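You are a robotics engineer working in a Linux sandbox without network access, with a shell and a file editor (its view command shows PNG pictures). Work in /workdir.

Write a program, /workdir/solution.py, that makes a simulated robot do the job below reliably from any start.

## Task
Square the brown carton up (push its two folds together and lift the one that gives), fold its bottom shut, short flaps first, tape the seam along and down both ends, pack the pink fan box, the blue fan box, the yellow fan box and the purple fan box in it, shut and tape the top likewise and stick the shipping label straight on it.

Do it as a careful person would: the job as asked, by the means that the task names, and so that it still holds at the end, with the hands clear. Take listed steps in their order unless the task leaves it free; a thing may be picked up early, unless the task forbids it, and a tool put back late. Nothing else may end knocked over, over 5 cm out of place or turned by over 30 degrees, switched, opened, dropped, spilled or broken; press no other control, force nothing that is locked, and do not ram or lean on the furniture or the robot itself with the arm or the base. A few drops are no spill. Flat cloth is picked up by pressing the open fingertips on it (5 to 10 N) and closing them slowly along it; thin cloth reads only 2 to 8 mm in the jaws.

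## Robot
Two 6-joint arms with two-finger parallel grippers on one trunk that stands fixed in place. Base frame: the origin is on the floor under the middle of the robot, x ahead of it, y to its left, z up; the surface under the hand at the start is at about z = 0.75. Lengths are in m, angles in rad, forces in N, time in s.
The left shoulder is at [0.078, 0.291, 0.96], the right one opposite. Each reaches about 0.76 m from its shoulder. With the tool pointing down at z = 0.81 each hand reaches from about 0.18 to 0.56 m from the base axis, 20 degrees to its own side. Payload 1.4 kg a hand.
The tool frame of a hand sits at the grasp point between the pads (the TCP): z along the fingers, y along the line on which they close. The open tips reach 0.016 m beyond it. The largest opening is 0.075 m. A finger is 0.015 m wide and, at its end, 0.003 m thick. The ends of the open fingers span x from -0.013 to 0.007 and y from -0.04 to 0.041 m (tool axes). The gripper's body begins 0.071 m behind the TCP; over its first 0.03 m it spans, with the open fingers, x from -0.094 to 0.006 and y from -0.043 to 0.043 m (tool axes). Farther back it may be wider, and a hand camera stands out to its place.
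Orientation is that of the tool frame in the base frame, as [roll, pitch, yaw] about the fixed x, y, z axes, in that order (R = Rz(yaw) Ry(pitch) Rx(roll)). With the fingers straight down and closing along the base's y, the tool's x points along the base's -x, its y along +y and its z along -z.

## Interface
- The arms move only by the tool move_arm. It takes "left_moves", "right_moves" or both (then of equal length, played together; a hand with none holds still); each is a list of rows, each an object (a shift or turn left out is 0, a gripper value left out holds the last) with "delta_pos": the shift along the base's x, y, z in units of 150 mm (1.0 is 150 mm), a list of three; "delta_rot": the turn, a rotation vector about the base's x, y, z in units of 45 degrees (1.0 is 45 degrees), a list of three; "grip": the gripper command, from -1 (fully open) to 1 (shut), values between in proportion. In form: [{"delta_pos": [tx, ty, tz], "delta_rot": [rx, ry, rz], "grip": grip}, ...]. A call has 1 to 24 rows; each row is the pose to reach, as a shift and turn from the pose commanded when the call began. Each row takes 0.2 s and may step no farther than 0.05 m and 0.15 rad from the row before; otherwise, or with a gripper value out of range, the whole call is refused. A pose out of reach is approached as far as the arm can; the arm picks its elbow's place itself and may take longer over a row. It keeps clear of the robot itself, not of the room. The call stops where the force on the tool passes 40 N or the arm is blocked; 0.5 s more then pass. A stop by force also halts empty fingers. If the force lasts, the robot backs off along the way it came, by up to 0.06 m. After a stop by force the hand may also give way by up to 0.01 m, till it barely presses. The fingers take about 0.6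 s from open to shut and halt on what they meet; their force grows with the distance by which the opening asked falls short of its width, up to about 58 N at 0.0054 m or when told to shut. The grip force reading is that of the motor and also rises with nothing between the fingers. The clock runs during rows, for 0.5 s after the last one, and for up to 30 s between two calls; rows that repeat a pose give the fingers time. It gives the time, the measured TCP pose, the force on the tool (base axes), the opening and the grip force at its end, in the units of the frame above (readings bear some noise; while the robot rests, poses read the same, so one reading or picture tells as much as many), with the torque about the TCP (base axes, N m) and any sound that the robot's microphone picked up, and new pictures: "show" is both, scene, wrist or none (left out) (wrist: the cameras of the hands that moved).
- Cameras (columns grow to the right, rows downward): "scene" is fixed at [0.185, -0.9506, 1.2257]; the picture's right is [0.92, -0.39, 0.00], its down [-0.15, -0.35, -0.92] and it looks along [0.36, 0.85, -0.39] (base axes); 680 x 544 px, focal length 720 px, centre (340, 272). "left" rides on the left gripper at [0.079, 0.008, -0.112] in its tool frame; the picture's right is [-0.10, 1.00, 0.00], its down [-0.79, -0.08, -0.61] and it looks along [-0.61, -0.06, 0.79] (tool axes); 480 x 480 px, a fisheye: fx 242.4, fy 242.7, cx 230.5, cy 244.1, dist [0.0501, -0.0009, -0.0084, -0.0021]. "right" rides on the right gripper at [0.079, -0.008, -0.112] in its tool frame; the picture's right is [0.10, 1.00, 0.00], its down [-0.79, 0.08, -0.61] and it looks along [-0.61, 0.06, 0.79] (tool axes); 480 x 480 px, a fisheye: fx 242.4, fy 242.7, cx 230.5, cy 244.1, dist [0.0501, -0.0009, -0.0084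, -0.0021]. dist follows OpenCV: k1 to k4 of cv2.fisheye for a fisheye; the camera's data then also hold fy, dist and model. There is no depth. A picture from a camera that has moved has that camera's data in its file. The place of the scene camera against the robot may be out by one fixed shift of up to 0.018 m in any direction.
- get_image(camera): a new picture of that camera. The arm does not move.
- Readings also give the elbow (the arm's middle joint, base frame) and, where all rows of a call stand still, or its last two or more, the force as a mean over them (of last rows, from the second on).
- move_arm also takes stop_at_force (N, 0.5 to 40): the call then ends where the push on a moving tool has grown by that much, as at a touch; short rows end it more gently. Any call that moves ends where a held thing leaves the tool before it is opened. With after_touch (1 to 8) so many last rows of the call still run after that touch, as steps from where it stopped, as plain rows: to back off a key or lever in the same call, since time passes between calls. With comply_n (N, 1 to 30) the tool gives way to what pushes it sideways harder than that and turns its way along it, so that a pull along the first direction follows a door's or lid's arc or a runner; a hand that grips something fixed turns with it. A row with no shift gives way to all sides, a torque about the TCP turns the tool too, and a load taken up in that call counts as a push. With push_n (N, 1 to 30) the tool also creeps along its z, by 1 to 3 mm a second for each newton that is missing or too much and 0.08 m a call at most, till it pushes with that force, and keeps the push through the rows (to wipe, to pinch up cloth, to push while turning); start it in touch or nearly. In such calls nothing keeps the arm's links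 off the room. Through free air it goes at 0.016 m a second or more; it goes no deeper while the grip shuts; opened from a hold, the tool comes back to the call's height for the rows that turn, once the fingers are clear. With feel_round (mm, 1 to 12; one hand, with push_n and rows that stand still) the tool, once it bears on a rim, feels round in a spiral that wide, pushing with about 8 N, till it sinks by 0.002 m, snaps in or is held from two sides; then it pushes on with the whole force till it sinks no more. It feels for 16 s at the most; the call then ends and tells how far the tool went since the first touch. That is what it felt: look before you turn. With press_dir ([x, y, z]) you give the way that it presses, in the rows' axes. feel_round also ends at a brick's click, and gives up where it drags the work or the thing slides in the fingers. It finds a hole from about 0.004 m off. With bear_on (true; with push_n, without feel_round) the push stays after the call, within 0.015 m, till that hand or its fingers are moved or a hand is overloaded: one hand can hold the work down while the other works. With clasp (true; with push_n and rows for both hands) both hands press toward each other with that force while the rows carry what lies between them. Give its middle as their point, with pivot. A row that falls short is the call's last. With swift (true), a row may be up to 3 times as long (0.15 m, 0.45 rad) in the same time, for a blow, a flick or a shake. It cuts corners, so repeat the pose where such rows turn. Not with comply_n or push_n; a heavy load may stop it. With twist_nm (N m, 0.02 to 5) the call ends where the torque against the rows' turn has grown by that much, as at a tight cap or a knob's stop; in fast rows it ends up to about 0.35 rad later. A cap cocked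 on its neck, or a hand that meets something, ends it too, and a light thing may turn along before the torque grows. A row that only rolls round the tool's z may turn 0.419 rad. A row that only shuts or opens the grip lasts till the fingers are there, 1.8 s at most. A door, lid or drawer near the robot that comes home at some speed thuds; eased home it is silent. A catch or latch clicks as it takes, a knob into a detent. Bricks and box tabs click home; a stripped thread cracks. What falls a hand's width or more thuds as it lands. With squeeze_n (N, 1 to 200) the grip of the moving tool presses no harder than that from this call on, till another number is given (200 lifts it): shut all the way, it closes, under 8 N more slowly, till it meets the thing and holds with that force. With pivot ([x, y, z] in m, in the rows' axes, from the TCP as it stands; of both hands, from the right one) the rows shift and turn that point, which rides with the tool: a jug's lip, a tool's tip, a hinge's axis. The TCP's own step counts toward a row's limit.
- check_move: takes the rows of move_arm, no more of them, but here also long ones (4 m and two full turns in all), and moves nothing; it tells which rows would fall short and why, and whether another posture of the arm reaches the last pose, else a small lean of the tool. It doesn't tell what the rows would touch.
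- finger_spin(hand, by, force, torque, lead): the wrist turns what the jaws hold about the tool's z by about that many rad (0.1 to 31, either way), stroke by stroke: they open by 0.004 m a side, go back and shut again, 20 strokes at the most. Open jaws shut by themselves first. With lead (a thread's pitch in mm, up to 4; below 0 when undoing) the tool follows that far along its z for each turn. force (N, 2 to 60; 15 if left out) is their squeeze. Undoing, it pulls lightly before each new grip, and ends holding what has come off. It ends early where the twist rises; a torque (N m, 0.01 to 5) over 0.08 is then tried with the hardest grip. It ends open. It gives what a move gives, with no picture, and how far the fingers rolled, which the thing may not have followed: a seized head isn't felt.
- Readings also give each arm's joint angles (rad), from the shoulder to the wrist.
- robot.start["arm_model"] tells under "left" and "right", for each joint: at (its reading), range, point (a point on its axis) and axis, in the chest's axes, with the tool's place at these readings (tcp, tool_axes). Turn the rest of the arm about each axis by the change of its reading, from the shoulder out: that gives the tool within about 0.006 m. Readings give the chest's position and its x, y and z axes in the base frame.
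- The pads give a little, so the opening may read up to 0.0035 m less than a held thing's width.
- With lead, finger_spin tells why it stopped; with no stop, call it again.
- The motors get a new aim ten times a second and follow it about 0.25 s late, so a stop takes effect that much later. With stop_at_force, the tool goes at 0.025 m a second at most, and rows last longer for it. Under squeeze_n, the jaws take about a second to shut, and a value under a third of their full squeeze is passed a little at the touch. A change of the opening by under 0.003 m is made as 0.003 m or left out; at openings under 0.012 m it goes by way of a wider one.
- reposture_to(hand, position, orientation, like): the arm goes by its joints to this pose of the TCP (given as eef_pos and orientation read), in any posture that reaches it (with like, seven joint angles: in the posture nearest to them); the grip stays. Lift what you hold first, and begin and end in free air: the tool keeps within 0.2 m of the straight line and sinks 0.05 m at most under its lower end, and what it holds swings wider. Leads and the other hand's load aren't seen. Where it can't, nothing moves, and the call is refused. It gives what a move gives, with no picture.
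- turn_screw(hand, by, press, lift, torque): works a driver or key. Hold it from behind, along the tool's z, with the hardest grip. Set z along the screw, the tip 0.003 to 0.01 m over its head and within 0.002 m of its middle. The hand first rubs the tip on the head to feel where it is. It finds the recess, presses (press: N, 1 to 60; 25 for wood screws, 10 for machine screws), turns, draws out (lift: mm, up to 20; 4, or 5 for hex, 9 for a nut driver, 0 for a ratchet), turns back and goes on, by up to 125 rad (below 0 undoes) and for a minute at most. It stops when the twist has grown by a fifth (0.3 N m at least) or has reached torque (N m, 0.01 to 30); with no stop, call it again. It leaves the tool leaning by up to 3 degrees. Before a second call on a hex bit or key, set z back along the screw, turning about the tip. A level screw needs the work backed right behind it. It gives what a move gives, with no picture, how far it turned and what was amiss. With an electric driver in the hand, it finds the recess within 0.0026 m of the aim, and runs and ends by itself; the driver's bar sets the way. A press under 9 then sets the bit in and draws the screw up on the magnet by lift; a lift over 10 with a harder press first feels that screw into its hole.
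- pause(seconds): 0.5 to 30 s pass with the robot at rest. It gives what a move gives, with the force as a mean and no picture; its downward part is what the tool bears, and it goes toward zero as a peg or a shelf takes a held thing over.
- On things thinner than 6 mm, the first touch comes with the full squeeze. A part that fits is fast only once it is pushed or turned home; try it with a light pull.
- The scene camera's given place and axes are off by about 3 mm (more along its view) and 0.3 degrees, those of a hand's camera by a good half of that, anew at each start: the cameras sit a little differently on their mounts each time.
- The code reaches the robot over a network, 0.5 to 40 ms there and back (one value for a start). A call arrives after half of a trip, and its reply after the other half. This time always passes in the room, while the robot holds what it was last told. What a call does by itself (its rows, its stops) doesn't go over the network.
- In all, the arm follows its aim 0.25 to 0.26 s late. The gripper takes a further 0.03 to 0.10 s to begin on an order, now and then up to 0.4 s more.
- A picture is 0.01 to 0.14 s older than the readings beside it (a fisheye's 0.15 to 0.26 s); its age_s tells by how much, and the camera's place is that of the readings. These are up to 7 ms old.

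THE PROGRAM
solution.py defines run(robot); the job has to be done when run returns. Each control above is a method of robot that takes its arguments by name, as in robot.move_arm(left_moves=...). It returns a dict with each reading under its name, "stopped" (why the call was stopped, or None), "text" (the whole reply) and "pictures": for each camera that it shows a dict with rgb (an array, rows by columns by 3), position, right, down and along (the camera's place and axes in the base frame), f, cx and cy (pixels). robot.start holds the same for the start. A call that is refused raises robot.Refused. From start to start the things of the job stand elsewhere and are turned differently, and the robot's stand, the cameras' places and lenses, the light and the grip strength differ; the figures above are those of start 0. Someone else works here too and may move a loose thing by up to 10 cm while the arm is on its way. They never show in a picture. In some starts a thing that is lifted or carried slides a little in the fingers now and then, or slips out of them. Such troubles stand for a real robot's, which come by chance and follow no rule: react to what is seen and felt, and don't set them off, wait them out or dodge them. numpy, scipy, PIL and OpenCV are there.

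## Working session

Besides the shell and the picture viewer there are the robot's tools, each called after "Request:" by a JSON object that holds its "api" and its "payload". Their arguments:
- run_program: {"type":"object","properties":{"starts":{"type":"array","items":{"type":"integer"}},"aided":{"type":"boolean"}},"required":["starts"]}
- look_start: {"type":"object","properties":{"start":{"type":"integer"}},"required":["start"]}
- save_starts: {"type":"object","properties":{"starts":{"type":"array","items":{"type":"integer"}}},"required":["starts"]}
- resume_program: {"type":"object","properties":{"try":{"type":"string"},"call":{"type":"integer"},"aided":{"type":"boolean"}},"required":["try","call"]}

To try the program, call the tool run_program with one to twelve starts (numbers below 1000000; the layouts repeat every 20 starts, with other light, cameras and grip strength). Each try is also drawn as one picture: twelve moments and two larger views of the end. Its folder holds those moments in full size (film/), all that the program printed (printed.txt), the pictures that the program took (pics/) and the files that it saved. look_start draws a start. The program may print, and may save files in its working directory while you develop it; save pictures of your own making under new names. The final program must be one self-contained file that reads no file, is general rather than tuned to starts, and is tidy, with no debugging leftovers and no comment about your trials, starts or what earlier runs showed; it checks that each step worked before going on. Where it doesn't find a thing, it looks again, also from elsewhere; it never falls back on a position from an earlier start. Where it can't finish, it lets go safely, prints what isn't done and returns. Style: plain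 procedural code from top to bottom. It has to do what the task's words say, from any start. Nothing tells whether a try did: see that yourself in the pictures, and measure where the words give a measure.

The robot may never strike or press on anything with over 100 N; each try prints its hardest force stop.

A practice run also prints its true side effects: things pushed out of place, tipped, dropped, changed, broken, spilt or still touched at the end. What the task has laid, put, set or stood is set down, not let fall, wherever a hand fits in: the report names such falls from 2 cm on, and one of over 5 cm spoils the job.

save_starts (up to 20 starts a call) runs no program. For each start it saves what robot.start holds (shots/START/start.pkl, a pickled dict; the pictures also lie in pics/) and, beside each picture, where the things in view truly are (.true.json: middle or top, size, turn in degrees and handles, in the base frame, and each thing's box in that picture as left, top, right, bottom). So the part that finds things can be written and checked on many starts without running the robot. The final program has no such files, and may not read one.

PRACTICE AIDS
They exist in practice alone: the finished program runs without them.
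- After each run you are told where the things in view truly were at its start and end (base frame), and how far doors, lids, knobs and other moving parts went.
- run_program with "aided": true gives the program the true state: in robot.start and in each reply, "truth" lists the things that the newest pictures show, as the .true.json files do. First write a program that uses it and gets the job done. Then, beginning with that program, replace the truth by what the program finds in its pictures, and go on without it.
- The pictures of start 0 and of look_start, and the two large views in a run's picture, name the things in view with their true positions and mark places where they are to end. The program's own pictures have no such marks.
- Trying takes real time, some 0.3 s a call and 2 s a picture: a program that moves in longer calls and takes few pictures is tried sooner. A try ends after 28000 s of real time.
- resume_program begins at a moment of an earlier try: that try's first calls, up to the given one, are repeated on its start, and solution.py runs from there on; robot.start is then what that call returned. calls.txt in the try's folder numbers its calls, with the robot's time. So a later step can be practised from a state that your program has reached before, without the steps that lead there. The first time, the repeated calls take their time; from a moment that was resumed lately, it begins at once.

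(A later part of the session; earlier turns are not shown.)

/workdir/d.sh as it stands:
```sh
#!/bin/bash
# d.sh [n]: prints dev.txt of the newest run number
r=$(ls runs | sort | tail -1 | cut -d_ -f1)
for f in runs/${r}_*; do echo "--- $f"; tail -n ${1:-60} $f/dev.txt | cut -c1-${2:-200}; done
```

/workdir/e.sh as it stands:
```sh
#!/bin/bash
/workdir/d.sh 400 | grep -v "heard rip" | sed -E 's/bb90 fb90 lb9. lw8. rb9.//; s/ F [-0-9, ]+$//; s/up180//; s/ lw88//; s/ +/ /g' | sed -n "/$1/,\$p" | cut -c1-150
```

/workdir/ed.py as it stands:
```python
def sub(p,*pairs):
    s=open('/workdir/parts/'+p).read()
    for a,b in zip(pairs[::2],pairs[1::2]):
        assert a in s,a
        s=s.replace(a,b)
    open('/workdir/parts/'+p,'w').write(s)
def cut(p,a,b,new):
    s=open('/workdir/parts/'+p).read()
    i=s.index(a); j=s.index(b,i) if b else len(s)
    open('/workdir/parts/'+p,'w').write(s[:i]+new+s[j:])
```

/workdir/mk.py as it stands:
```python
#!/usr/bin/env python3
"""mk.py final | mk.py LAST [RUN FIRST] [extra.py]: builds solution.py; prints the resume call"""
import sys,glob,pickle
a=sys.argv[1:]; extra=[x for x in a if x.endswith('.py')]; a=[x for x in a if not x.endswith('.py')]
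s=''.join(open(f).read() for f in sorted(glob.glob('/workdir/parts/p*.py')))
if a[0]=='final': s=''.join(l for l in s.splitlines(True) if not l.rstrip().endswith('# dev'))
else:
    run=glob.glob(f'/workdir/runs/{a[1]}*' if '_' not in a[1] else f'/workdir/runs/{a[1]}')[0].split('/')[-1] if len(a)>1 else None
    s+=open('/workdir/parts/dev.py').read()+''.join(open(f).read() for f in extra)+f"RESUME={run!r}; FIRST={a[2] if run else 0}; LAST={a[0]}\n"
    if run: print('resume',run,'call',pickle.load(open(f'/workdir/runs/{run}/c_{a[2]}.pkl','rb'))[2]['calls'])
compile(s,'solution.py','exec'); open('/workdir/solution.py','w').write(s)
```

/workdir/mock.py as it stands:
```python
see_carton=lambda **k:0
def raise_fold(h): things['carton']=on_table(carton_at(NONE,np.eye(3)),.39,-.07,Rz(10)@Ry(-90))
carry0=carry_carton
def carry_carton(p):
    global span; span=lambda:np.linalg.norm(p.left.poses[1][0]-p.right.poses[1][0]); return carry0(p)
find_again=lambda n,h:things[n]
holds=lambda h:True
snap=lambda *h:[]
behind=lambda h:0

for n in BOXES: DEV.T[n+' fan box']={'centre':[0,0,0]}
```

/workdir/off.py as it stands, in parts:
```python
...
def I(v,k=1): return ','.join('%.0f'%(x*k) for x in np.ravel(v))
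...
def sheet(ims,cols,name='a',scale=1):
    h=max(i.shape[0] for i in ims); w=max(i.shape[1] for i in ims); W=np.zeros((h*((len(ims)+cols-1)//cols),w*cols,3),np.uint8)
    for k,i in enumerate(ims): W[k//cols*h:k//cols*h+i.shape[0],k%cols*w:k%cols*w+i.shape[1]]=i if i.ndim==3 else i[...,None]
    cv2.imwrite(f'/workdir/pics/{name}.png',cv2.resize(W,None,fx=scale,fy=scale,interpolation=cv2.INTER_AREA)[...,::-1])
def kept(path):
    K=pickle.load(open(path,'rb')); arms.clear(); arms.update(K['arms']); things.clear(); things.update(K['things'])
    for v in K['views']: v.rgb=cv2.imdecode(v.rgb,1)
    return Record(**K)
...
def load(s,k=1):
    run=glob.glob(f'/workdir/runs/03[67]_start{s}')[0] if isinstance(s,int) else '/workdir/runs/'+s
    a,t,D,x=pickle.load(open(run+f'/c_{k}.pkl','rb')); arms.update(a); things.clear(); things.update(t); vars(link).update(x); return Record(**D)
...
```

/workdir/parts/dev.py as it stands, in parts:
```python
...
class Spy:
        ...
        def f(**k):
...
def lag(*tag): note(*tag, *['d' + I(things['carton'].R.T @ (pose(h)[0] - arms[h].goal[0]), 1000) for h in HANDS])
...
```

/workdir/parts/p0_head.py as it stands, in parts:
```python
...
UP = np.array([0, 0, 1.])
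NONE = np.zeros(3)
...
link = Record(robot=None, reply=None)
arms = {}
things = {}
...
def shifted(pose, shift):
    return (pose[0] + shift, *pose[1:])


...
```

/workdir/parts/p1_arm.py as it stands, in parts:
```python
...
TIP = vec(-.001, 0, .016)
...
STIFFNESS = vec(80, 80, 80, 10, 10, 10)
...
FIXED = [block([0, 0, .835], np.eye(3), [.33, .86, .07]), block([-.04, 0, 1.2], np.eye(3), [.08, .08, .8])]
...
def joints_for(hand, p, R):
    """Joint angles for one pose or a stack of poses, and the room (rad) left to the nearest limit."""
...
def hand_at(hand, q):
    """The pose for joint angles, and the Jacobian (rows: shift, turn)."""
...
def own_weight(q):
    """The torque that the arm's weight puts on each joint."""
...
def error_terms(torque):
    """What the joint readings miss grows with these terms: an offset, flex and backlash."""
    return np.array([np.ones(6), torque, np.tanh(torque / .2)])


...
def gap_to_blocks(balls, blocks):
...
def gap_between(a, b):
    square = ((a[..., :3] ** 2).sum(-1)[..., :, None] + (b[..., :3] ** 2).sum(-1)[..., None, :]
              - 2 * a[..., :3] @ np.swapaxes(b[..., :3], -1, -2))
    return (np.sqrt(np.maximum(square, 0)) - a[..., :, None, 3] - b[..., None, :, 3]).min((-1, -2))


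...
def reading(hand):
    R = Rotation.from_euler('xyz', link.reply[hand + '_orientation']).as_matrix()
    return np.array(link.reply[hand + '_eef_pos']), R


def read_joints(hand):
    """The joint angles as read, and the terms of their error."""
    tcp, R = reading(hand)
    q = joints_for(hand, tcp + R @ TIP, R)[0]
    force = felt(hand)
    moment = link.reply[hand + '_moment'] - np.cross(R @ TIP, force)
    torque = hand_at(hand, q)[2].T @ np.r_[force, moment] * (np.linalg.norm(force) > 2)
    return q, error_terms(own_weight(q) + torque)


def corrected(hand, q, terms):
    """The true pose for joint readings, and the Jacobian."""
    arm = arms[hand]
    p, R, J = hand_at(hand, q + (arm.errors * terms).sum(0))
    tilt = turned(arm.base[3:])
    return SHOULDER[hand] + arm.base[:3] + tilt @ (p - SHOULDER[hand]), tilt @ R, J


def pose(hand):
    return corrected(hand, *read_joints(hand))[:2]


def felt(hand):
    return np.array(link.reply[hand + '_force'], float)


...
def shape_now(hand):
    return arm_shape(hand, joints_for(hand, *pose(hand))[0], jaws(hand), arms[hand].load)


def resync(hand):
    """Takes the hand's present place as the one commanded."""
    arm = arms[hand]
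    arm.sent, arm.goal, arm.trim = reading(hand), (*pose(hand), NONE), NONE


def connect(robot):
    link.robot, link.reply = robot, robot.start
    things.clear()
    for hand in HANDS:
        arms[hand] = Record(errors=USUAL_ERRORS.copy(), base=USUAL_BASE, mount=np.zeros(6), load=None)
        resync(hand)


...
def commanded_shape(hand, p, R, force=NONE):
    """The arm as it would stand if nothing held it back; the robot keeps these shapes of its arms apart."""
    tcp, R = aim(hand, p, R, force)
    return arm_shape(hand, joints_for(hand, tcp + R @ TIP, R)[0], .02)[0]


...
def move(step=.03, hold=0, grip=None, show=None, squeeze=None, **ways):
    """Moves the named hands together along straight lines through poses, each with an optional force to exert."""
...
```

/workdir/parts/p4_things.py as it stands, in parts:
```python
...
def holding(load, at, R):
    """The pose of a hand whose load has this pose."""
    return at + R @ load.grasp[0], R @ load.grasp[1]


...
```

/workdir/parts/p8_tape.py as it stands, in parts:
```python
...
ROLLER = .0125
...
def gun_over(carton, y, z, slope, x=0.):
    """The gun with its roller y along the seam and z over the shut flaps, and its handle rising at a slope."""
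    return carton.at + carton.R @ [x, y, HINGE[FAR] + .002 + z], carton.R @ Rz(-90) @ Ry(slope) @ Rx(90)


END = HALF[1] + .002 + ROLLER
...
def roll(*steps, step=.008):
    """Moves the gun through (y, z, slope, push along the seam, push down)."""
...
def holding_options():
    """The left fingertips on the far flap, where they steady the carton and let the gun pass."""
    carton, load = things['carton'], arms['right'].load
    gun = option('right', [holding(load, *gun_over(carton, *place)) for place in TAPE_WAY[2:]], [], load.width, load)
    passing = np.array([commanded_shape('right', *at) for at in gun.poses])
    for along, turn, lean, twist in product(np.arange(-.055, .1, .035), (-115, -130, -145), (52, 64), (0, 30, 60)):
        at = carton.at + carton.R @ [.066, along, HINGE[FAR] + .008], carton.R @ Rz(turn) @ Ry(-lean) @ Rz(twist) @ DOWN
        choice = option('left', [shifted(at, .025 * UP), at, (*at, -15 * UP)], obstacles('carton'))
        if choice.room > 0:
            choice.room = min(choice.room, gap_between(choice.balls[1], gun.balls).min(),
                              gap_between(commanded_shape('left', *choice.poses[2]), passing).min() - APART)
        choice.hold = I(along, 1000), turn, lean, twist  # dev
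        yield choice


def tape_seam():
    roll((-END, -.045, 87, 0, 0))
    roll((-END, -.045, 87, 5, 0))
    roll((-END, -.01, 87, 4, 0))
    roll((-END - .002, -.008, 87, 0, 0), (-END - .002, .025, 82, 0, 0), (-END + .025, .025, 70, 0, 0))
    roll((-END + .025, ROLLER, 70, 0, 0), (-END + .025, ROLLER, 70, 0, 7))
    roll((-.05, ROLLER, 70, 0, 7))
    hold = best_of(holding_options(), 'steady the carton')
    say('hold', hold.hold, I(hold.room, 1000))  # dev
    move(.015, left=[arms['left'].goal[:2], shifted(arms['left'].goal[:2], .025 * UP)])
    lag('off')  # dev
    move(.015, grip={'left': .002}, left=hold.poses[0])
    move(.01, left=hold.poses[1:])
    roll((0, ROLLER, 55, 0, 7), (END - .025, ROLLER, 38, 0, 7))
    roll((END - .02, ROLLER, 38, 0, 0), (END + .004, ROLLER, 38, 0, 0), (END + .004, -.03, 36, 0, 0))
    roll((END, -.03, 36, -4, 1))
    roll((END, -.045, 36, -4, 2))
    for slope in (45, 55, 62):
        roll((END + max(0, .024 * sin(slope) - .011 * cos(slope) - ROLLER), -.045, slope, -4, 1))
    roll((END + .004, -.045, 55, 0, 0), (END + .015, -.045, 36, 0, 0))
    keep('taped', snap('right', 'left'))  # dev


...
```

```bash
cd /workdir && ./e.sh == | grep "STOP\| out "; ./e.sh "140,-30"
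```

```text
#155 out d1,-3,-1 d1,4,0 C 396,-162,886 y29/0 lb87 rb100
#208 140,-30,36,0,0 at 1,143,-29 h-3,-1,1 d-21,26,-0 d-0,1,3 C 393,-158,886 y31/0 old bb90 fb90 lb92 rb100
#209 136,-30,36,-4,1 at 2,143,-31 h-3,-1,1 d-19,26,-0 d-0,4,0 C 393,-158,886 y31/0 old bb90 fb90 lb92 rb100
#210 136,-45,36,-4,2 at 1,143,-49 h-3,-2,1 d-19,26,-1 d-1,4,-1 C 393,-158,886 y31/0 old bb90 fb90 lb92 rb100
#211 136,-45,45,-4,1 at 2,143,-49 h-2,-1,1 d-21,26,-1 d-0,6,-4 C 393,-158,886 y31/0 old bb90 fb90 lb92 rb100
#212 heard snap
#212 137,-45,55,-4,1 at 3,146,-46 h-2,-2,0 d-19,26,-1 d-0,8,-0 C 393,-158,886 y31/0 old bb90 fb90 lb92 rb100
#213 140,-45,62,-4,1 at 3,150,-45 h-1,-1,1 d-20,26,-1 d-0,9,1 C 393,-158,886 y31/0 old bb90 fb90 lb92 rb100
#214 152,-45,36,0,0 at 0,150,-44 h-4,-2,1 d-21,26,-0 d0,-1,1 C 393,-158,886 y31/0 old bb90 fb90 lb92 rb100
#215 == 8 lay_gun_down t=402
#217 free d-19,36,-31 d1,1,-2 C 392,-155,886 y31/0 old bb90 fb90 lb92 rb100
#224 down gun 3,-2,4 0,1,-4
#227 == 9 flip t=434
#232 seen 325,-59,887 y56 s88 90,90,90,90 0.39 C 375,-115,974 y29/27 up123 old 
#232 turn 50 0
#232 clasp 8 ((-60, -40, 0), '0,-35,0') ((210, 41, 0), '0,-35,0') 0.002
#238 [1] 0.5 -3 1,-3,-2 -1,2,1 C 426,-146,862 y15/-11 up95 old 
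#239 [1] 7.0 -49 -19,-14,1 11,29,32 C 431,-140,863 y12/-10 up92 old 
#244 seen 434,-155,887 y68 s100 90,90,90,90 0.80 C 477,-111,838 y38/0 up90 
#244 turn 45 0
#244 clasp 30 ((-60, -40, 0), '0,-35,0') ((210, 41, 0), '0,-35,0') 0.002
#250 [1] 0.5 -2 -5,-2,-4 2,-2,3 C 435,-106,838 y50/-0 up90 
#251 [1] 7.0 -14 -0,-4,0 -1,11,6 C 428,-102,839 y50/-0 up89 rt4
#252 [2] 7.0 -61 -34,-27,-2 1,25,9 C 407,-118,851 y49/0 up66 
#257 seen 368,-160,887 y53 s88 90,90,90,90 0.91 C 387,-142,838 y51/0 up90 
#257 turn 34.0 0
#257 clasp 36 ((-60, -55, 0), '0,0,20') ((150, 41, 0), '0,0,20') 0.002
#263 [1] 0.5 9 8,4,-2 -1,-1,1 C 398,-129,839 y50/0 up89 
#264 [1] 7.0 10 9,5,-1 -1,0,1 C 397,-128,839 y50/0 up90 
#265 [2] 7.0 -50 -35,-18,-1 15,9,9 C 389,-135,849 y52/0 up74 
#270 seen 356,-175,887 y55 s88 90,90,90,90 0.91 C 379,-142,838 y54/0 up90 
#270 turn 34.0 0
#270 clasp 37 ((-60, -55, 0), '0,0,20') ((165, 41, 0), '0,0,20') 0.002
#275 [1] 0.5 12 7,5,-1 -1,-4,-1 C 380,-141,838 y52/-0 up90 
#276 [1] 7.0 12 7,4,0 -3,-3,-2 C 380,-141,839 y52/0 up90 
#277 [2] 7.0 -48 -35,-17,-1 12,10,9 C 374,-147,849 y53/0 up73 
#282 seen 344,-192,887 y53 s88 90,90,90,90 0.89 C 369,-155,838 y52/0 up90 
#282 turn 34.0 0
#282 clasp 37 ((-60, -55, 0), '0,0,20') ((165, 41, 0), '0,0,20') 0.002
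#287 [1] 0.5 12 11,4,1 0,-3,-1 C 369,-155,838 y51/0 up90 
#288 [1] 7.0 12 12,4,2 -1,-1,-1 C 369,-155,839 y51/0 up90 
#289 [2] 7.0 -53 -38,-19,1 11,12,8 C 361,-162,849 y52/0 up74 
#294 seen 331,-201,887 y53 s89 90,90,90,90 0.90 C 357,-168,838 y50/0 up90 
#294 == 10 splay_near_flap t=550
#294 FAIL Stuck there is no room to open the carton wide splay_near_flap:1677 best_of:470
```

```bash
cd /workdir && grep -A16 " hold " runs/054_start7/dev.txt | grep -v heard | sed 's/C 3.*rb100//' | head -9; grep free runs/054_start7/dev.txt; rm -f pics/a.png; cat > t13.py <<'E'
from off import *
F=sorted(glob.glob('runs/054_start7/film/*')); print([f.split('/')[-1] for f in F])
K=kept(sorted(glob.glob('runs/054_start7/k*taped.pkl'))[0])
sheet([v.rgb for v in K.views]+[cv2.imread(F[7])[:480,:560,::-1]],3,scale=.8)
E
python3 t13.py
```

```text
#202 hold ('85', -115, 64, 60) 14
#203 !! left hand ou e arm can: row 4 (row 4: the arm would meet the other arm; short by 0.015 m and 0.052 rad)
#203 off d0,0,0 d-2,-9,-4  F -0,2,11 1,-3,3
#204 !! the left for the left forearm leant on something, up to 4 N
#207 112,12,38,0,7 at -2,110,9 h-2,-1,0 d-19,26,-1 d-0,-0,-5  F 2,-1,28 2,1,2
#208 140,-30,36,0,0 at 1,143,-29 h-3,-1,1 d-21,26,-0 d-0,1,3  F 1,-2,29 0,-1,-4
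#209 136,-30,36,-4,1 at 2,143,-31 h-3,-1,1 d-19,26,-0 d-0,4,0  F 2,-2,28 -2,5,-3
#210 136,-45,36,-4,2 at 1,143,-49 h-3,-2,1 d-19,26,-1 d-1,4,-1  F 2,-2,26 -3,4,-2
#211 136,-45,45,-4,1 at 2,143,-49 h-2,-1,1 d-21,26,-1 d-0,6,-4  F 2,-3,28 -3,6,-3
#217 free d-19,36,-31 d1,1,-2 C 392,-155,886 y31/0 up180 old bb90 fb90 lb92 lw88 rb100 F 0,0,5 1,0,-4
['00_168s.png', '01_187s.png', '02_211s.png', '03_234s.png', '04_262s.png', '05_293s.png', '06_328s.png', '07_366s.png', '08_413s.png', '09_460s.png', '10_512s.png', '11_549s.png']
```

View /workdir/pics/a.png

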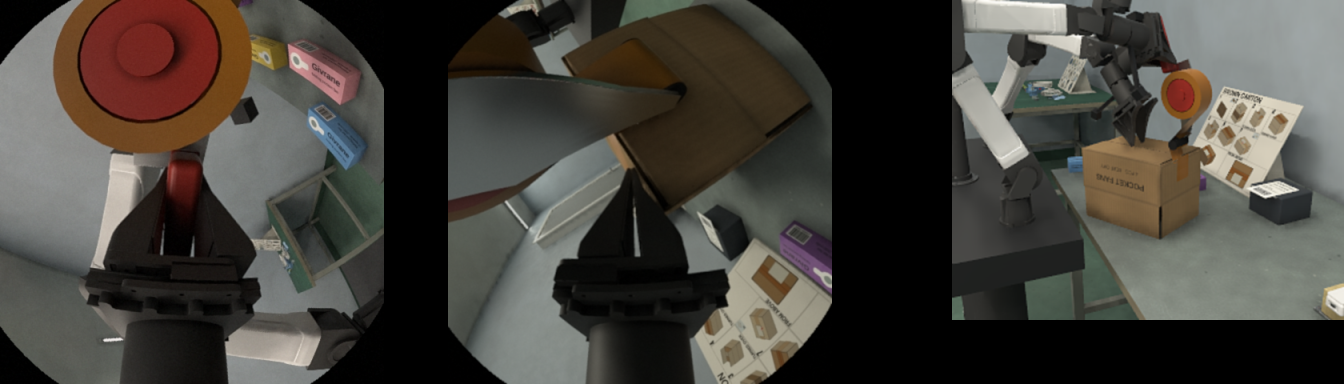

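```bash
cd /workdir && cat > t13.py <<'E'
from off import *
D=load('054_start7',7); c=things['carton']; ld=arms['right'].load; p,R,f=arms['left'].goal
print(c.angle, I(c.R.T@(p-c.at),1000))
for y,sl in ((-.111,70),(-.08,70),(-.08,76),(-.065,72),(-.05,70),(-.05,76)):
    g=commanded_shape('right',*holding(ld,*gun_over(c,y,ROLLER,sl)),-7*UP)
    print(y,sl,[I(gap_between(commanded_shape('left',*a),g),1000) for a in ((p,R,f),(p,R),(p+.015*UP,R),(p+.025*UP,R),(p+c.R@[0,.015,.012],R))])
L=pickle.load(open('runs/054_start7/log.pkl','rb'))
for r in L:
    if r['call'] in (202,203): print(r['text'][:330],'\n',r['left_eef_pos'],r['left_force'])
E
python3 t13.py
```

```text
29.205525527306918 -0,20,56
-0.111 70 ['82', '57', '49', '44', '63']
-0.08 70 ['56', '31', '27', '20', '39']
-0.08 76 ['75', '52', '45', '39', '58']
-0.065 72 ['50', '26', '24', '16', '35']
-0.05 70 ['33', '11', '11', '8', '20']
-0.05 76 ['51', '28', '26', '18', '37']
t: 371.0
left_eef_pos: [0.3827, -0.1283, 0.951]
left_orientation: [-3.121, 0.599, 2.128]
left_force: [1.5, -0.5, 16.1]
left_moment: [-0.16, 0.09, -0.03]
left_gripper_width: 0.0395
left_gripper_force: 0.3
left_joint angles: [0.908, 0.681, 0.0, 1.094, 0.771, 1.489, -0.087]
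left_elbow: [0.1749, 0.1531, 1.1649]
right_eef_pos: [0.406 
 [0.3827, -0.1283, 0.951] [1.5, -0.5, 16.1]
t: 372.4
left_eef_pos: [0.3837, -0.1295, 0.9525]
left_orientation: [-3.117, 0.609, 2.131]
left_force: [-0.4, 2.3, 10.6]
left_moment: [-0.11, 0.08, -0.02]
left_gripper_width: 0.0395
left_gripper_force: 0.0
left_joint angles: [0.906, 0.677, 0.0, 1.098, 0.763, 1.489, -0.086]
left_elbow: [0.1741, 0.1542, 1.1659]
left hand out of rea 
 [0.3837, -0.1295, 0.9525] [-0.4, 2.3, 10.6]
```

```bash
cd /workdir && python3 - <<'E'
from ed import *
cut('p1_arm.py',"def read_joints","def corrected",'''def strained(hand):
    """The joint angles as read, and the torques that the world puts on the joints."""
    tcp, R = reading(hand)
    q = joints_for(hand, tcp + R @ TIP, R)[0]
    force = felt(hand)
    moment = link.reply[hand + '_moment'] - np.cross(R @ TIP, force)
    return q, hand_at(hand, q)[2].T @ np.r_[force, moment] * (np.linalg.norm(force) > 2)


def read_joints(hand):
    """The joint angles as read, and the terms of their error."""
    q, torque = strained(hand)
    return q, error_terms(own_weight(q) + torque)


''')
cut('p1_arm.py',"def resync","def connect",'''def resync(hand):
    """Works out what a hand is commanded to do from where it is and what it feels."""
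    arm = arms[hand]
    q, torque = strained(hand)
    p, R, _ = hand_at(hand, q - torque / STIFFNESS)
    force = -felt(hand) * torque.any() - (arm.load.weight if arm.load else 0) * UP
    arm.sent, arm.goal, arm.trim = (p - R @ TIP, R), (*pose(hand), force), NONE


''')
sub('p8_tape.py',"""(-END + .025, ROLLER, 70, 0, 7))
    roll((-.05, ROLLER, 70, 0, 7))
""","""(-END + .025, ROLLER, 70, 0, 9), (-END + .035, ROLLER, 73, 0, 9))
""","""    move(.015, left=[arms['left'].goal[:2], shifted(arms['left'].goal[:2], .025 * UP)])
    lag('off')""","""    move(.015, left=[arms['left'].goal[:2], shifted(arms['left'].goal[:2], things['carton'].R @ [0, .025, .02])])
    lag('off')""","roll((0, ROLLER, 55, 0, 7), (END","roll((-.05, ROLLER, 70, 0, 8), (0, ROLLER, 55, 0, 7), (END","-15 * UP","-13 * UP")
E
./mk.py 11 054_start7 7 && python3 dry.py "$(cat mock.py)" | grep "FAIL\|END"
```

```text
resume 054_start7 call 196
#396 END t=768
```

Request:
{"api": "resume_program", "payload": {"try": "054_start7", "call": 196, "aided": true}}

```text
start 7: the program ran to its end; ended at 846 s after 270 calls; force stops 0; side effects: none; picture: runs/055_start7/film.png
truly, at the start (base frame, m): brown carton middle [0.376, -0.057, 0.752], turned -81.0 degrees; pink fan box middle [0.393, 0.149, 0.77], turned 171.0 degrees; brown carton inside top [0.332, -0.064, 0.838], turned -81.0 degrees; blue fan box middle [0.352, 0.269, 0.77], turned 172.0 degrees; yellow fan box middle [0.578, 0.168, 0.77], turned -1.0 degrees; purple fan box middle [0.614, -0.007, 0.77], turned -91.0 degrees; shipping label middle [0.702, -0.299, 0.825], turned -86.0 degrees; brown carton front bottom flap middle [0.283, -0.071, 0.752], turned to 0.0 degrees (shut 90.0, open 0.0); brown carton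 left bottom flap middle [0.281, -0.036, 0.759], turned to 0.0 degrees (shut 90.0, open 0.0); brown carton left wall middle [0.37, -0.022, 0.759], turned to 2.0 degrees (shut 90.0, open 0.0); brown carton back bottom flap middle [0.309, -0.239, 0.762], turned to 0.0 degrees (shut 90.0, open 0.0); brown carton back wall middle [0.402, -0.225, 0.762], turned to 178.0 degrees (shut 90.0, open 0.0); brown carton left top flap middle [0.459, -0.009, 0.759], turned to 0.0 degrees (shut 90.0, open 0.0); brown carton front top flap middle [0.468, -0.043, 0.752], turned to 0.0 degrees (shut 90.0, open 0.0); brown carton right bottom flap middle [0.318, -0.273, 0.755], turned to -0.0 degrees (shut 90.0, open 0.0); brown carton right wall middle [0.407, -0.26, 0.755], turned to 2.0 degrees (shut 90.0, open 0.0)
truly, at the end (base frame, m): brown carton middle [0.33, -0.209, 0.802], turned 123.0 degrees; blue fan box middle [0.346, 0.088, 0.77], turned -178.0 degrees; yellow fan box middle [0.316, 0.077, 0.81], turned -118.0 degrees; purple fan box middle [0.614, -0.007, 0.77], turned -91.0 degrees; shipping label middle [0.702, -0.299, 0.825], turned -86.0 degrees; brown carton right top flap middle [0.334, -0.057, 0.892], turned to 0.1 degrees (shut 90.0, open 0.0); brown carton right wall middle [0.334, -0.057, 0.802], turned to 87.9 degrees (shut 90.0, open 0.0); brown carton back top flap middle [0.472, -0.109, 0.896], turned to 0.0 degrees (shut 90.0, open 0.0); brown carton back wall middle [0.472, -0.109, 0.802], turned to 92.1 degrees (shut 90.0, open 0.0); brown carton front bottom flap middle [0.366, -0.185, 0.752], turned to 90.1 degrees (shut 90.0, open 0.0); brown carton front top flap middle [0.303, -0.226, 0.882], turned to -48.2 degrees (shut 90.0, open 0.0);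 brown carton left top flap middle [0.467, -0.26, 0.892], turned to 1.0 degrees (shut 90.0, open 0.0); brown carton left wall middle [0.467, -0.261, 0.802], turned to 87.9 degrees (shut 90.0, open 0.0)
truly, parts that move: brown carton front bottom flap turns from 90 (shut) to 0 (open) degrees: 0 at the start, -4.6 to 90.4 on the way, 90.1 at the end; brown carton left bottom flap turns from 90 (shut) to 0 (open) degrees: 0 at the start, 0 to 143.5 on the way, 89.8 at the end; brown carton left wall turns from 90 (shut) to 0 (open) degrees: 2 at the start, 2 to 98.3 on the way, 87.9 at the end; brown carton back bottom flap turns from 90 (shut) to 0 (open) degrees: 0 at the start, -5.5 to 90.5 on the way, 90 at the end; brown carton back wall turns from 90 (shut) to 0 (open) degrees: 178 at the start, 81.7 to 178 on the way, 92.1 at the end; brown carton left top flap turns from 90 (shut) to 0 (open) degrees: 0 at the start, 0 to 1.2 on the way, 1 at the end; brown carton front top flap turns from 90 (shut) to 0 (open) degrees: 0 at the start, -96 to 1.9 on the way, -48.2 at the end; brown carton right bottom flap turns from 90 (shut) to 0 (open) degrees: -0 at the start, -0 to 164.1 on the way, 95.7 at the end
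```

```bash
cd /workdir && ./e.sh " hold" | grep -v "\[1\]\|,-45,"
```

```text
#201 hold ('85', -115, 64, 30) 14
#202 off d-0,-6,-1 d-2,-1,-4 C 393,-162,886 y32/0 bb90 fb90 lb91 rb100
#206 112,12,38,0,7 at -3,108,9 h-2,-1,0 d-2,-3,2 d-1,-2,-5 C 394,-162,886 y32/0 bb90 fb90 lb91 rb100
#207 140,-30,36,0,0 at 1,144,-28 h-1,1,-1 d-3,-3,2 d-2,2,3 C 394,-162,886 y32/0 bb90 fb90 lb91 rb100
#208 136,-30,36,-4,1 at -2,135,-31 h-3,-1,1 d-3,-3,2 d-2,1,-3 C 394,-162,886 y32/0 bb90 fb90 lb91 rb100
#211 heard snap
#214 == 8 lay_gun_down t=402
#216 free d-2,-1,-5 d-1,3,-2 C 394,-162,886 y32/0 bb90 fb90 lb90 rb100
#222 down gun 0,-3,2 -0,0,-3
#225 == 9 flip t=433
#229 seen 395,-163,887 y32 s88 90,90,90,90 0.88 C 394,-162,886 y32/0 bb90 fb90 lb90 rb100
#229 turn 50 0
#229 clasp 11 ((-60, -55, 45), '0,35,0') ((225, 41, 0), '0,35,0') 0.002
#236 [2] 7.0 3 0,1,-12 -2,-0,-7 C 394,-162,916 y32/14 up166 old bb90 fb90 lb90 rb100
#237 [3, 4, 5, 6] 7.0 2 -5,3,-15 1,-4,-5 C 429,-210,974 y27/54 up120 old 
#238 [7] 7.0 2 4,-2,8 -1,-1,0 C 401,-161,876 y-180/90 up90 
#243 seen 401,-160,876 y48 s89 90,90,90,90 0.94 C 399,-162,874 y-220/88 up90 old 
#243 turn 45 0
#243 clasp 12 ((-60, -40, 45), '0,0,0') ((285, 32, 0), '0,0,0') 0.002
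#249 [2] 7.0 1 -1,-0,-13 -3,0,-5 C 400,-161,918 y-90/90 up90 
#250 [3, 4, 5, 6] 7.0 -0 -2,0,-2 1,-2,-5 C 398,-159,918 y-135/1 up2 
#251 [7] 7.0 1 0,-1,8 -0,-2,3 C 399,-160,802 y-135/0 up0 
#252 STOP stopped in row 8 (right hand): the arm was blocked; the commanded pose is now the measured one
#252 !! the right fo the right forearm leant on something, up to 10 N
#257 seen 399,-158,803 y-136 s87 90,90,90,90 0.95 C 400,-160,802 y-135/0 up0 
#257 turn 34.0 0
#257 clasp 19 ((165, 32, 0), '35,0,20') ((60, -55, -45), '35,0,20') 0.075
#265 [2] 7.0 2 4,6,-6 1,0,-2 C 399,-157,844 y-137/1 up1 
#266 [3, 4, 5, 6] 7.0 3 3,5,-6 2,1,-1 C 400,-158,844 y-147/1 up1 
#267 [7] 7.0 2 5,2,6 6,-0,6 C 403,-160,802 y-146/0 up0 
#272 seen 402,-162,803 y33 s94 0,0,0,0 0.98 C 404,-161,802 y-146/0 up0 
#272 == 10 splay_near_flap t=548
#272 fold left (0.02, -45) 83
#273 fold right (0, (0, 0), (0, 0), 120) 22
#281 0 100 d1,-3,2 d7,-0,0 C 404,-159,802 y-146/0 up0 
#282 0 92 d2,-2,-1 d-2,0,-3 C 404,-159,802 y-146/0 up0 bb90 fb90 ft-26 lb90 rb96
#284 1 108 d2,-3,-0 d4,0,-3 C 404,-159,802 y-146/0 up0 bb90 fb90 ft-36 lb90 rb96
#285 0 116 d2,-3,0 d7,0,-2 C 404,-159,802 y-146/0 up0 bb90 fb90 ft-49 lb90 rb96
#286 0 121 d2,-3,1 d8,0,-1 C 404,-159,802 y-146/0 up0 bb90 fb90 ft-65 lb90 rb96
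#287 0 121 d1,-3,1 d9,0,-1 C 404,-159,802 y-146/0 up0 bb90 fb90 ft-81 lb90 rb96
#288 0 119 d1,-4,1 d9,1,1 C 404,-159,802 y-146/0 up0 bb90 fb90 ft-96 lb90 rb96
#289 out d-0,-3,1 d-2,0,1 C 404,-159,802 y-146/0 up0 bb90 fb90 ft-48 lb90 rb96
#296 seen 405,-155,803 y34 s94 4,0,-53,0 0.95 C 404,-159,802 y-146/0 up0 bb90 fb90 ft-48 lb90 rb96
#296 == 11 pack_boxes t=587
#302 again pink 1 0.81 -0,1,1
#307 pick pink 3,-0,-0 -1,0,-0 26
#308 jaws 50 2,0,-2
#309 to 320,75,30 left
#313 down pink 4,0,11 -0,2,3
#322 again pink 1 0.81 4,3,-3
#325 pick pink 0,1,1 -1,-1,-0 32
#326 jaws 49 -1,0,-2
#334 over d1,-1,3 d2,-2,-0 C 404,-159,802 y-146/0 up0 old bb90 fb90 ft-48 lb90 rb96
#338 low d1,-1,3 d4,-4,-0 C 405,-159,802 y-147/0 up0 bb90 fb90 ft-48 lb90 rb96
#339 in d1,-1,3 d6,-1,5 C 405,-159,802 y-147/-0 up0 bb90 fb90 ft-48 lb90 rb96
#342 up -5,-53,-26 d1,-1,3 d-2,2,-7 C 405,-159,802 y-147/0 up0 old bb90 fb90 ft-48 lb90 rb96
#348 again blue 1 0.78 1,-0,-0
#353 pick blue 4,0,-1 0,0,0 26
#354 jaws 50 3,0,-1
#355 to 320,75,30 left
#359 down blue 3,-2,3 -0,0,-0
#368 again blue 1 0.77 2,-5,-2
#373 pick blue 2,2,-0 0,1,-0 32
#374 jaws 49 1,0,-1
#376 STOP stopped in row 13 (right hand): the held thing left the tool; the commanded pose is now the measured one
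#376 heard thud
#382 over d0,0,0 d-1,-1,-0 C 405,-159,802 y-147/0 up0 old bb90 fb90 ft-48 lb90 rb96
#386 low d0,0,0 d2,-1,-0 C 405,-159,802 y-147/0 up0 bb90 fb90 ft-48 lb90 rb96
#387 in d0,0,0 d4,4,5 C 405,-159,802 y-147/0 up0 old bb90 fb90 ft-48 lb90 rb96
#390 up -2,-85,-26 87,234,-33 d0,0,0 d-1,-0,-7 C 405,-159,802 y-147/0 up0 old bb90 fb90 ft-48 lb90 rb96
#394 again yellow 1 0.65 2,-1,-0
#397 pick yellow 1,-1,-0 -1,0,0 26
#398 jaws 49 1,0,-2
#399 to 320,75,240 left
#405 down yellow 2,-2,43 -2,6,22
#412 again yellow 1 0.90 3,10,-1
#416 pick yellow 2,-0,20 1,-1,8 31
#422 again yellow 1 0.90 -3,-1,-179
#427 pick yellow 0,-2,11 0,1,3 23
#433 again yellow 1 0.90 -1,1,3
#438 pick yellow 2,-0,19 -0,-1,7 26
#444 again yellow 1 0.90 3,-1,-1
#446 pick yellow 1,3,23 0,1,9 26
#452 again yellow 1 0.90 -0,-1,-3
#457 pick yellow 1,4,19 -0,1,8 24
#463 again yellow 1 0.91 4,3,2
#465 pick yellow 1,2,20 2,2,8 25
#466 FAIL Stuck the yellow cannot be gripped pack_boxes:1734 pack:1710 pick:1049
```

```bash
cd /workdir && cat > t13.py <<'E'
from off import *
D=load('055_start7',10)
L=pickle.load(open('runs/055_start7/log.pkl','rb'))
for r in L:
    if r['call'] in (235,236,238,239,248,250,251,252,326,327,374,375,376):
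        link.reply=r; h='right'; b=shape_now(h); q=joints_for(h,*pose(h))[0]
        print(r['call'],I(pose(h)[0],1000),I(np.degrees(q)),r['right_force'],r['right_gripper_width'],r['right_gripper_force'],'gaps',I([gap_to_blocks(b[:, :-2], FIXED), gap_between(b[:, :-17], b[:, -8:]),gap_between(b[:, :-24], b[:, -14:-8]),gap_between(b[:, -18:-17], b[:, -14:-8]),gap_between(b[:, -17:-14], b[:, -8:])],1000))
        if r['call'] in (252,376): print([l for l in r['text'].split('\n') if not l.startswith(('left_','right_','chest','t:'))])
E
python3 t13.py | cut -c1-400
```

```text
235 297,-184,886 60,-20,164,-9,-51,-15 [-6.1, -3.8, -0.3] 0.0748 0.2 gaps 9,34,125,134,50
236 296,-182,947 60,-31,153,15,-49,-15 [-5.6, -3.4, -1.1] 0.0749 0.3 gaps 72,25,124,122,91
238 340,-231,910 -16,17,116,60,61,-52 [-4.8, -7.7, -0.1] 0.0749 0.5 gaps 77,121,96,159,172
239 325,-249,912 -20,18,115,68,60,-61 [-0.6, 0.4, 0.7] 0.0748 0.0 gaps 67,115,93,160,172
248 337,-229,873 -2,-27,167,-12,34,-40 [-6.5, -4.2, -0.2] 0.0748 0.1 gaps 40,80,139,180,39
250 336,-227,920 -22,30,116,71,78,-51 [-7.1, -3.9, 0.4] 0.0748 0.0 gaps 52,82,73,149,172
251 335,-227,804 -22,52,116,53,79,-53 [-7.5, -4.3, 3.2] 0.075 0.8 gaps 27,124,77,164,172
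252 325,-236,802 -25,54,114,61,77,-63 [0.2, 0.2, -0.5] 0.0748 0.0 gaps 19,121,77,167,173
["left joints allow a turn about the tool's z of: [2.443, -1.571]", "right joints allow a turn about the tool's z of: [3.316, -0.873]", 'the right forearm leant on something, up to 10 N', 'stops so far: 1', 'stopped in row 8 (right hand): the arm was blocked; the commanded pose is now the measured one']
326 311,71,766 54,58,63,59,-0,26 [0.5, 1.1, 1.2] 0.0491 24.4 gaps 53,177,138,118,177
327 311,69,828 53,55,55,71,-0,26 [-0.1, -0.3, -1.4] 0.0491 24.4 gaps 77,143,129,107,177
374 311,64,767 53,57,66,57,-0,25 [-0.6, 0.4, 0.4] 0.0491 24.3 gaps 53,180,138,119,177
375 310,63,830 53,53,58,70,-0,25 [-0.5, 0.0, -2.4] 0.0491 24.2 gaps 78,145,130,108,177
376 357,71,977 43,43,46,79,12,50 [1.6, 1.0, 0.9] 0.0144 0.0 gaps 84,156,121,101,177
["right joints allow a turn about the tool's z of: [1.222, -2.967]", 'heard: thud', 'stops so far: 1', 'stopped in row 13 (right hand): the held thing left the tool; the commanded pose is now the measured one']
```

```bash
cd /workdir && cat > t13.py <<'E'
from off import *
D=load('055_start7',10)
L=pickle.load(open('runs/055_start7/log.pkl','rb'))
for r in L:
    if r['call'] in (235,251,252):
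        link.reply=r; h='right'; b=shape_now(h)[0]; g=gap_to_blocks(b[:-2,None],FIXED); 
        print(r['call'],[(int(i)-len(b),I(b[i],1000),I(g[i],1000)) for i in np.argsort(g)[:3]], 'gun',I(gap_to_blocks(b,things['gun'].blocks),1000),'wrist',I(b[-17:-13,:3],1000))
E
python3 t13.py
```

```text
235 [(-18, '150,-255,901,22', '9'), (-31, '211,-153,888,12', '37'), (-19, '164,-224,920,10', '40')] gun 276 wrist 164,-118,1026,140,-161,1034,121,-194,1044,108,-217,1081
251 [(-18, '214,-338,805,22', '27'), (-19, '252,-344,813,10', '77'), (-3, '111,-321,987,38', '79')] gun 40 wrist 363,-426,807,366,-427,857,373,-429,896,364,-426,940
252 [(-18, '206,-349,803,22', '19'), (-19, '244,-354,811,10', '69'), (-3, '111,-323,986,38', '78')] gun 52 wrist 350,-434,801,360,-438,850,371,-444,887,363,-440,931
```

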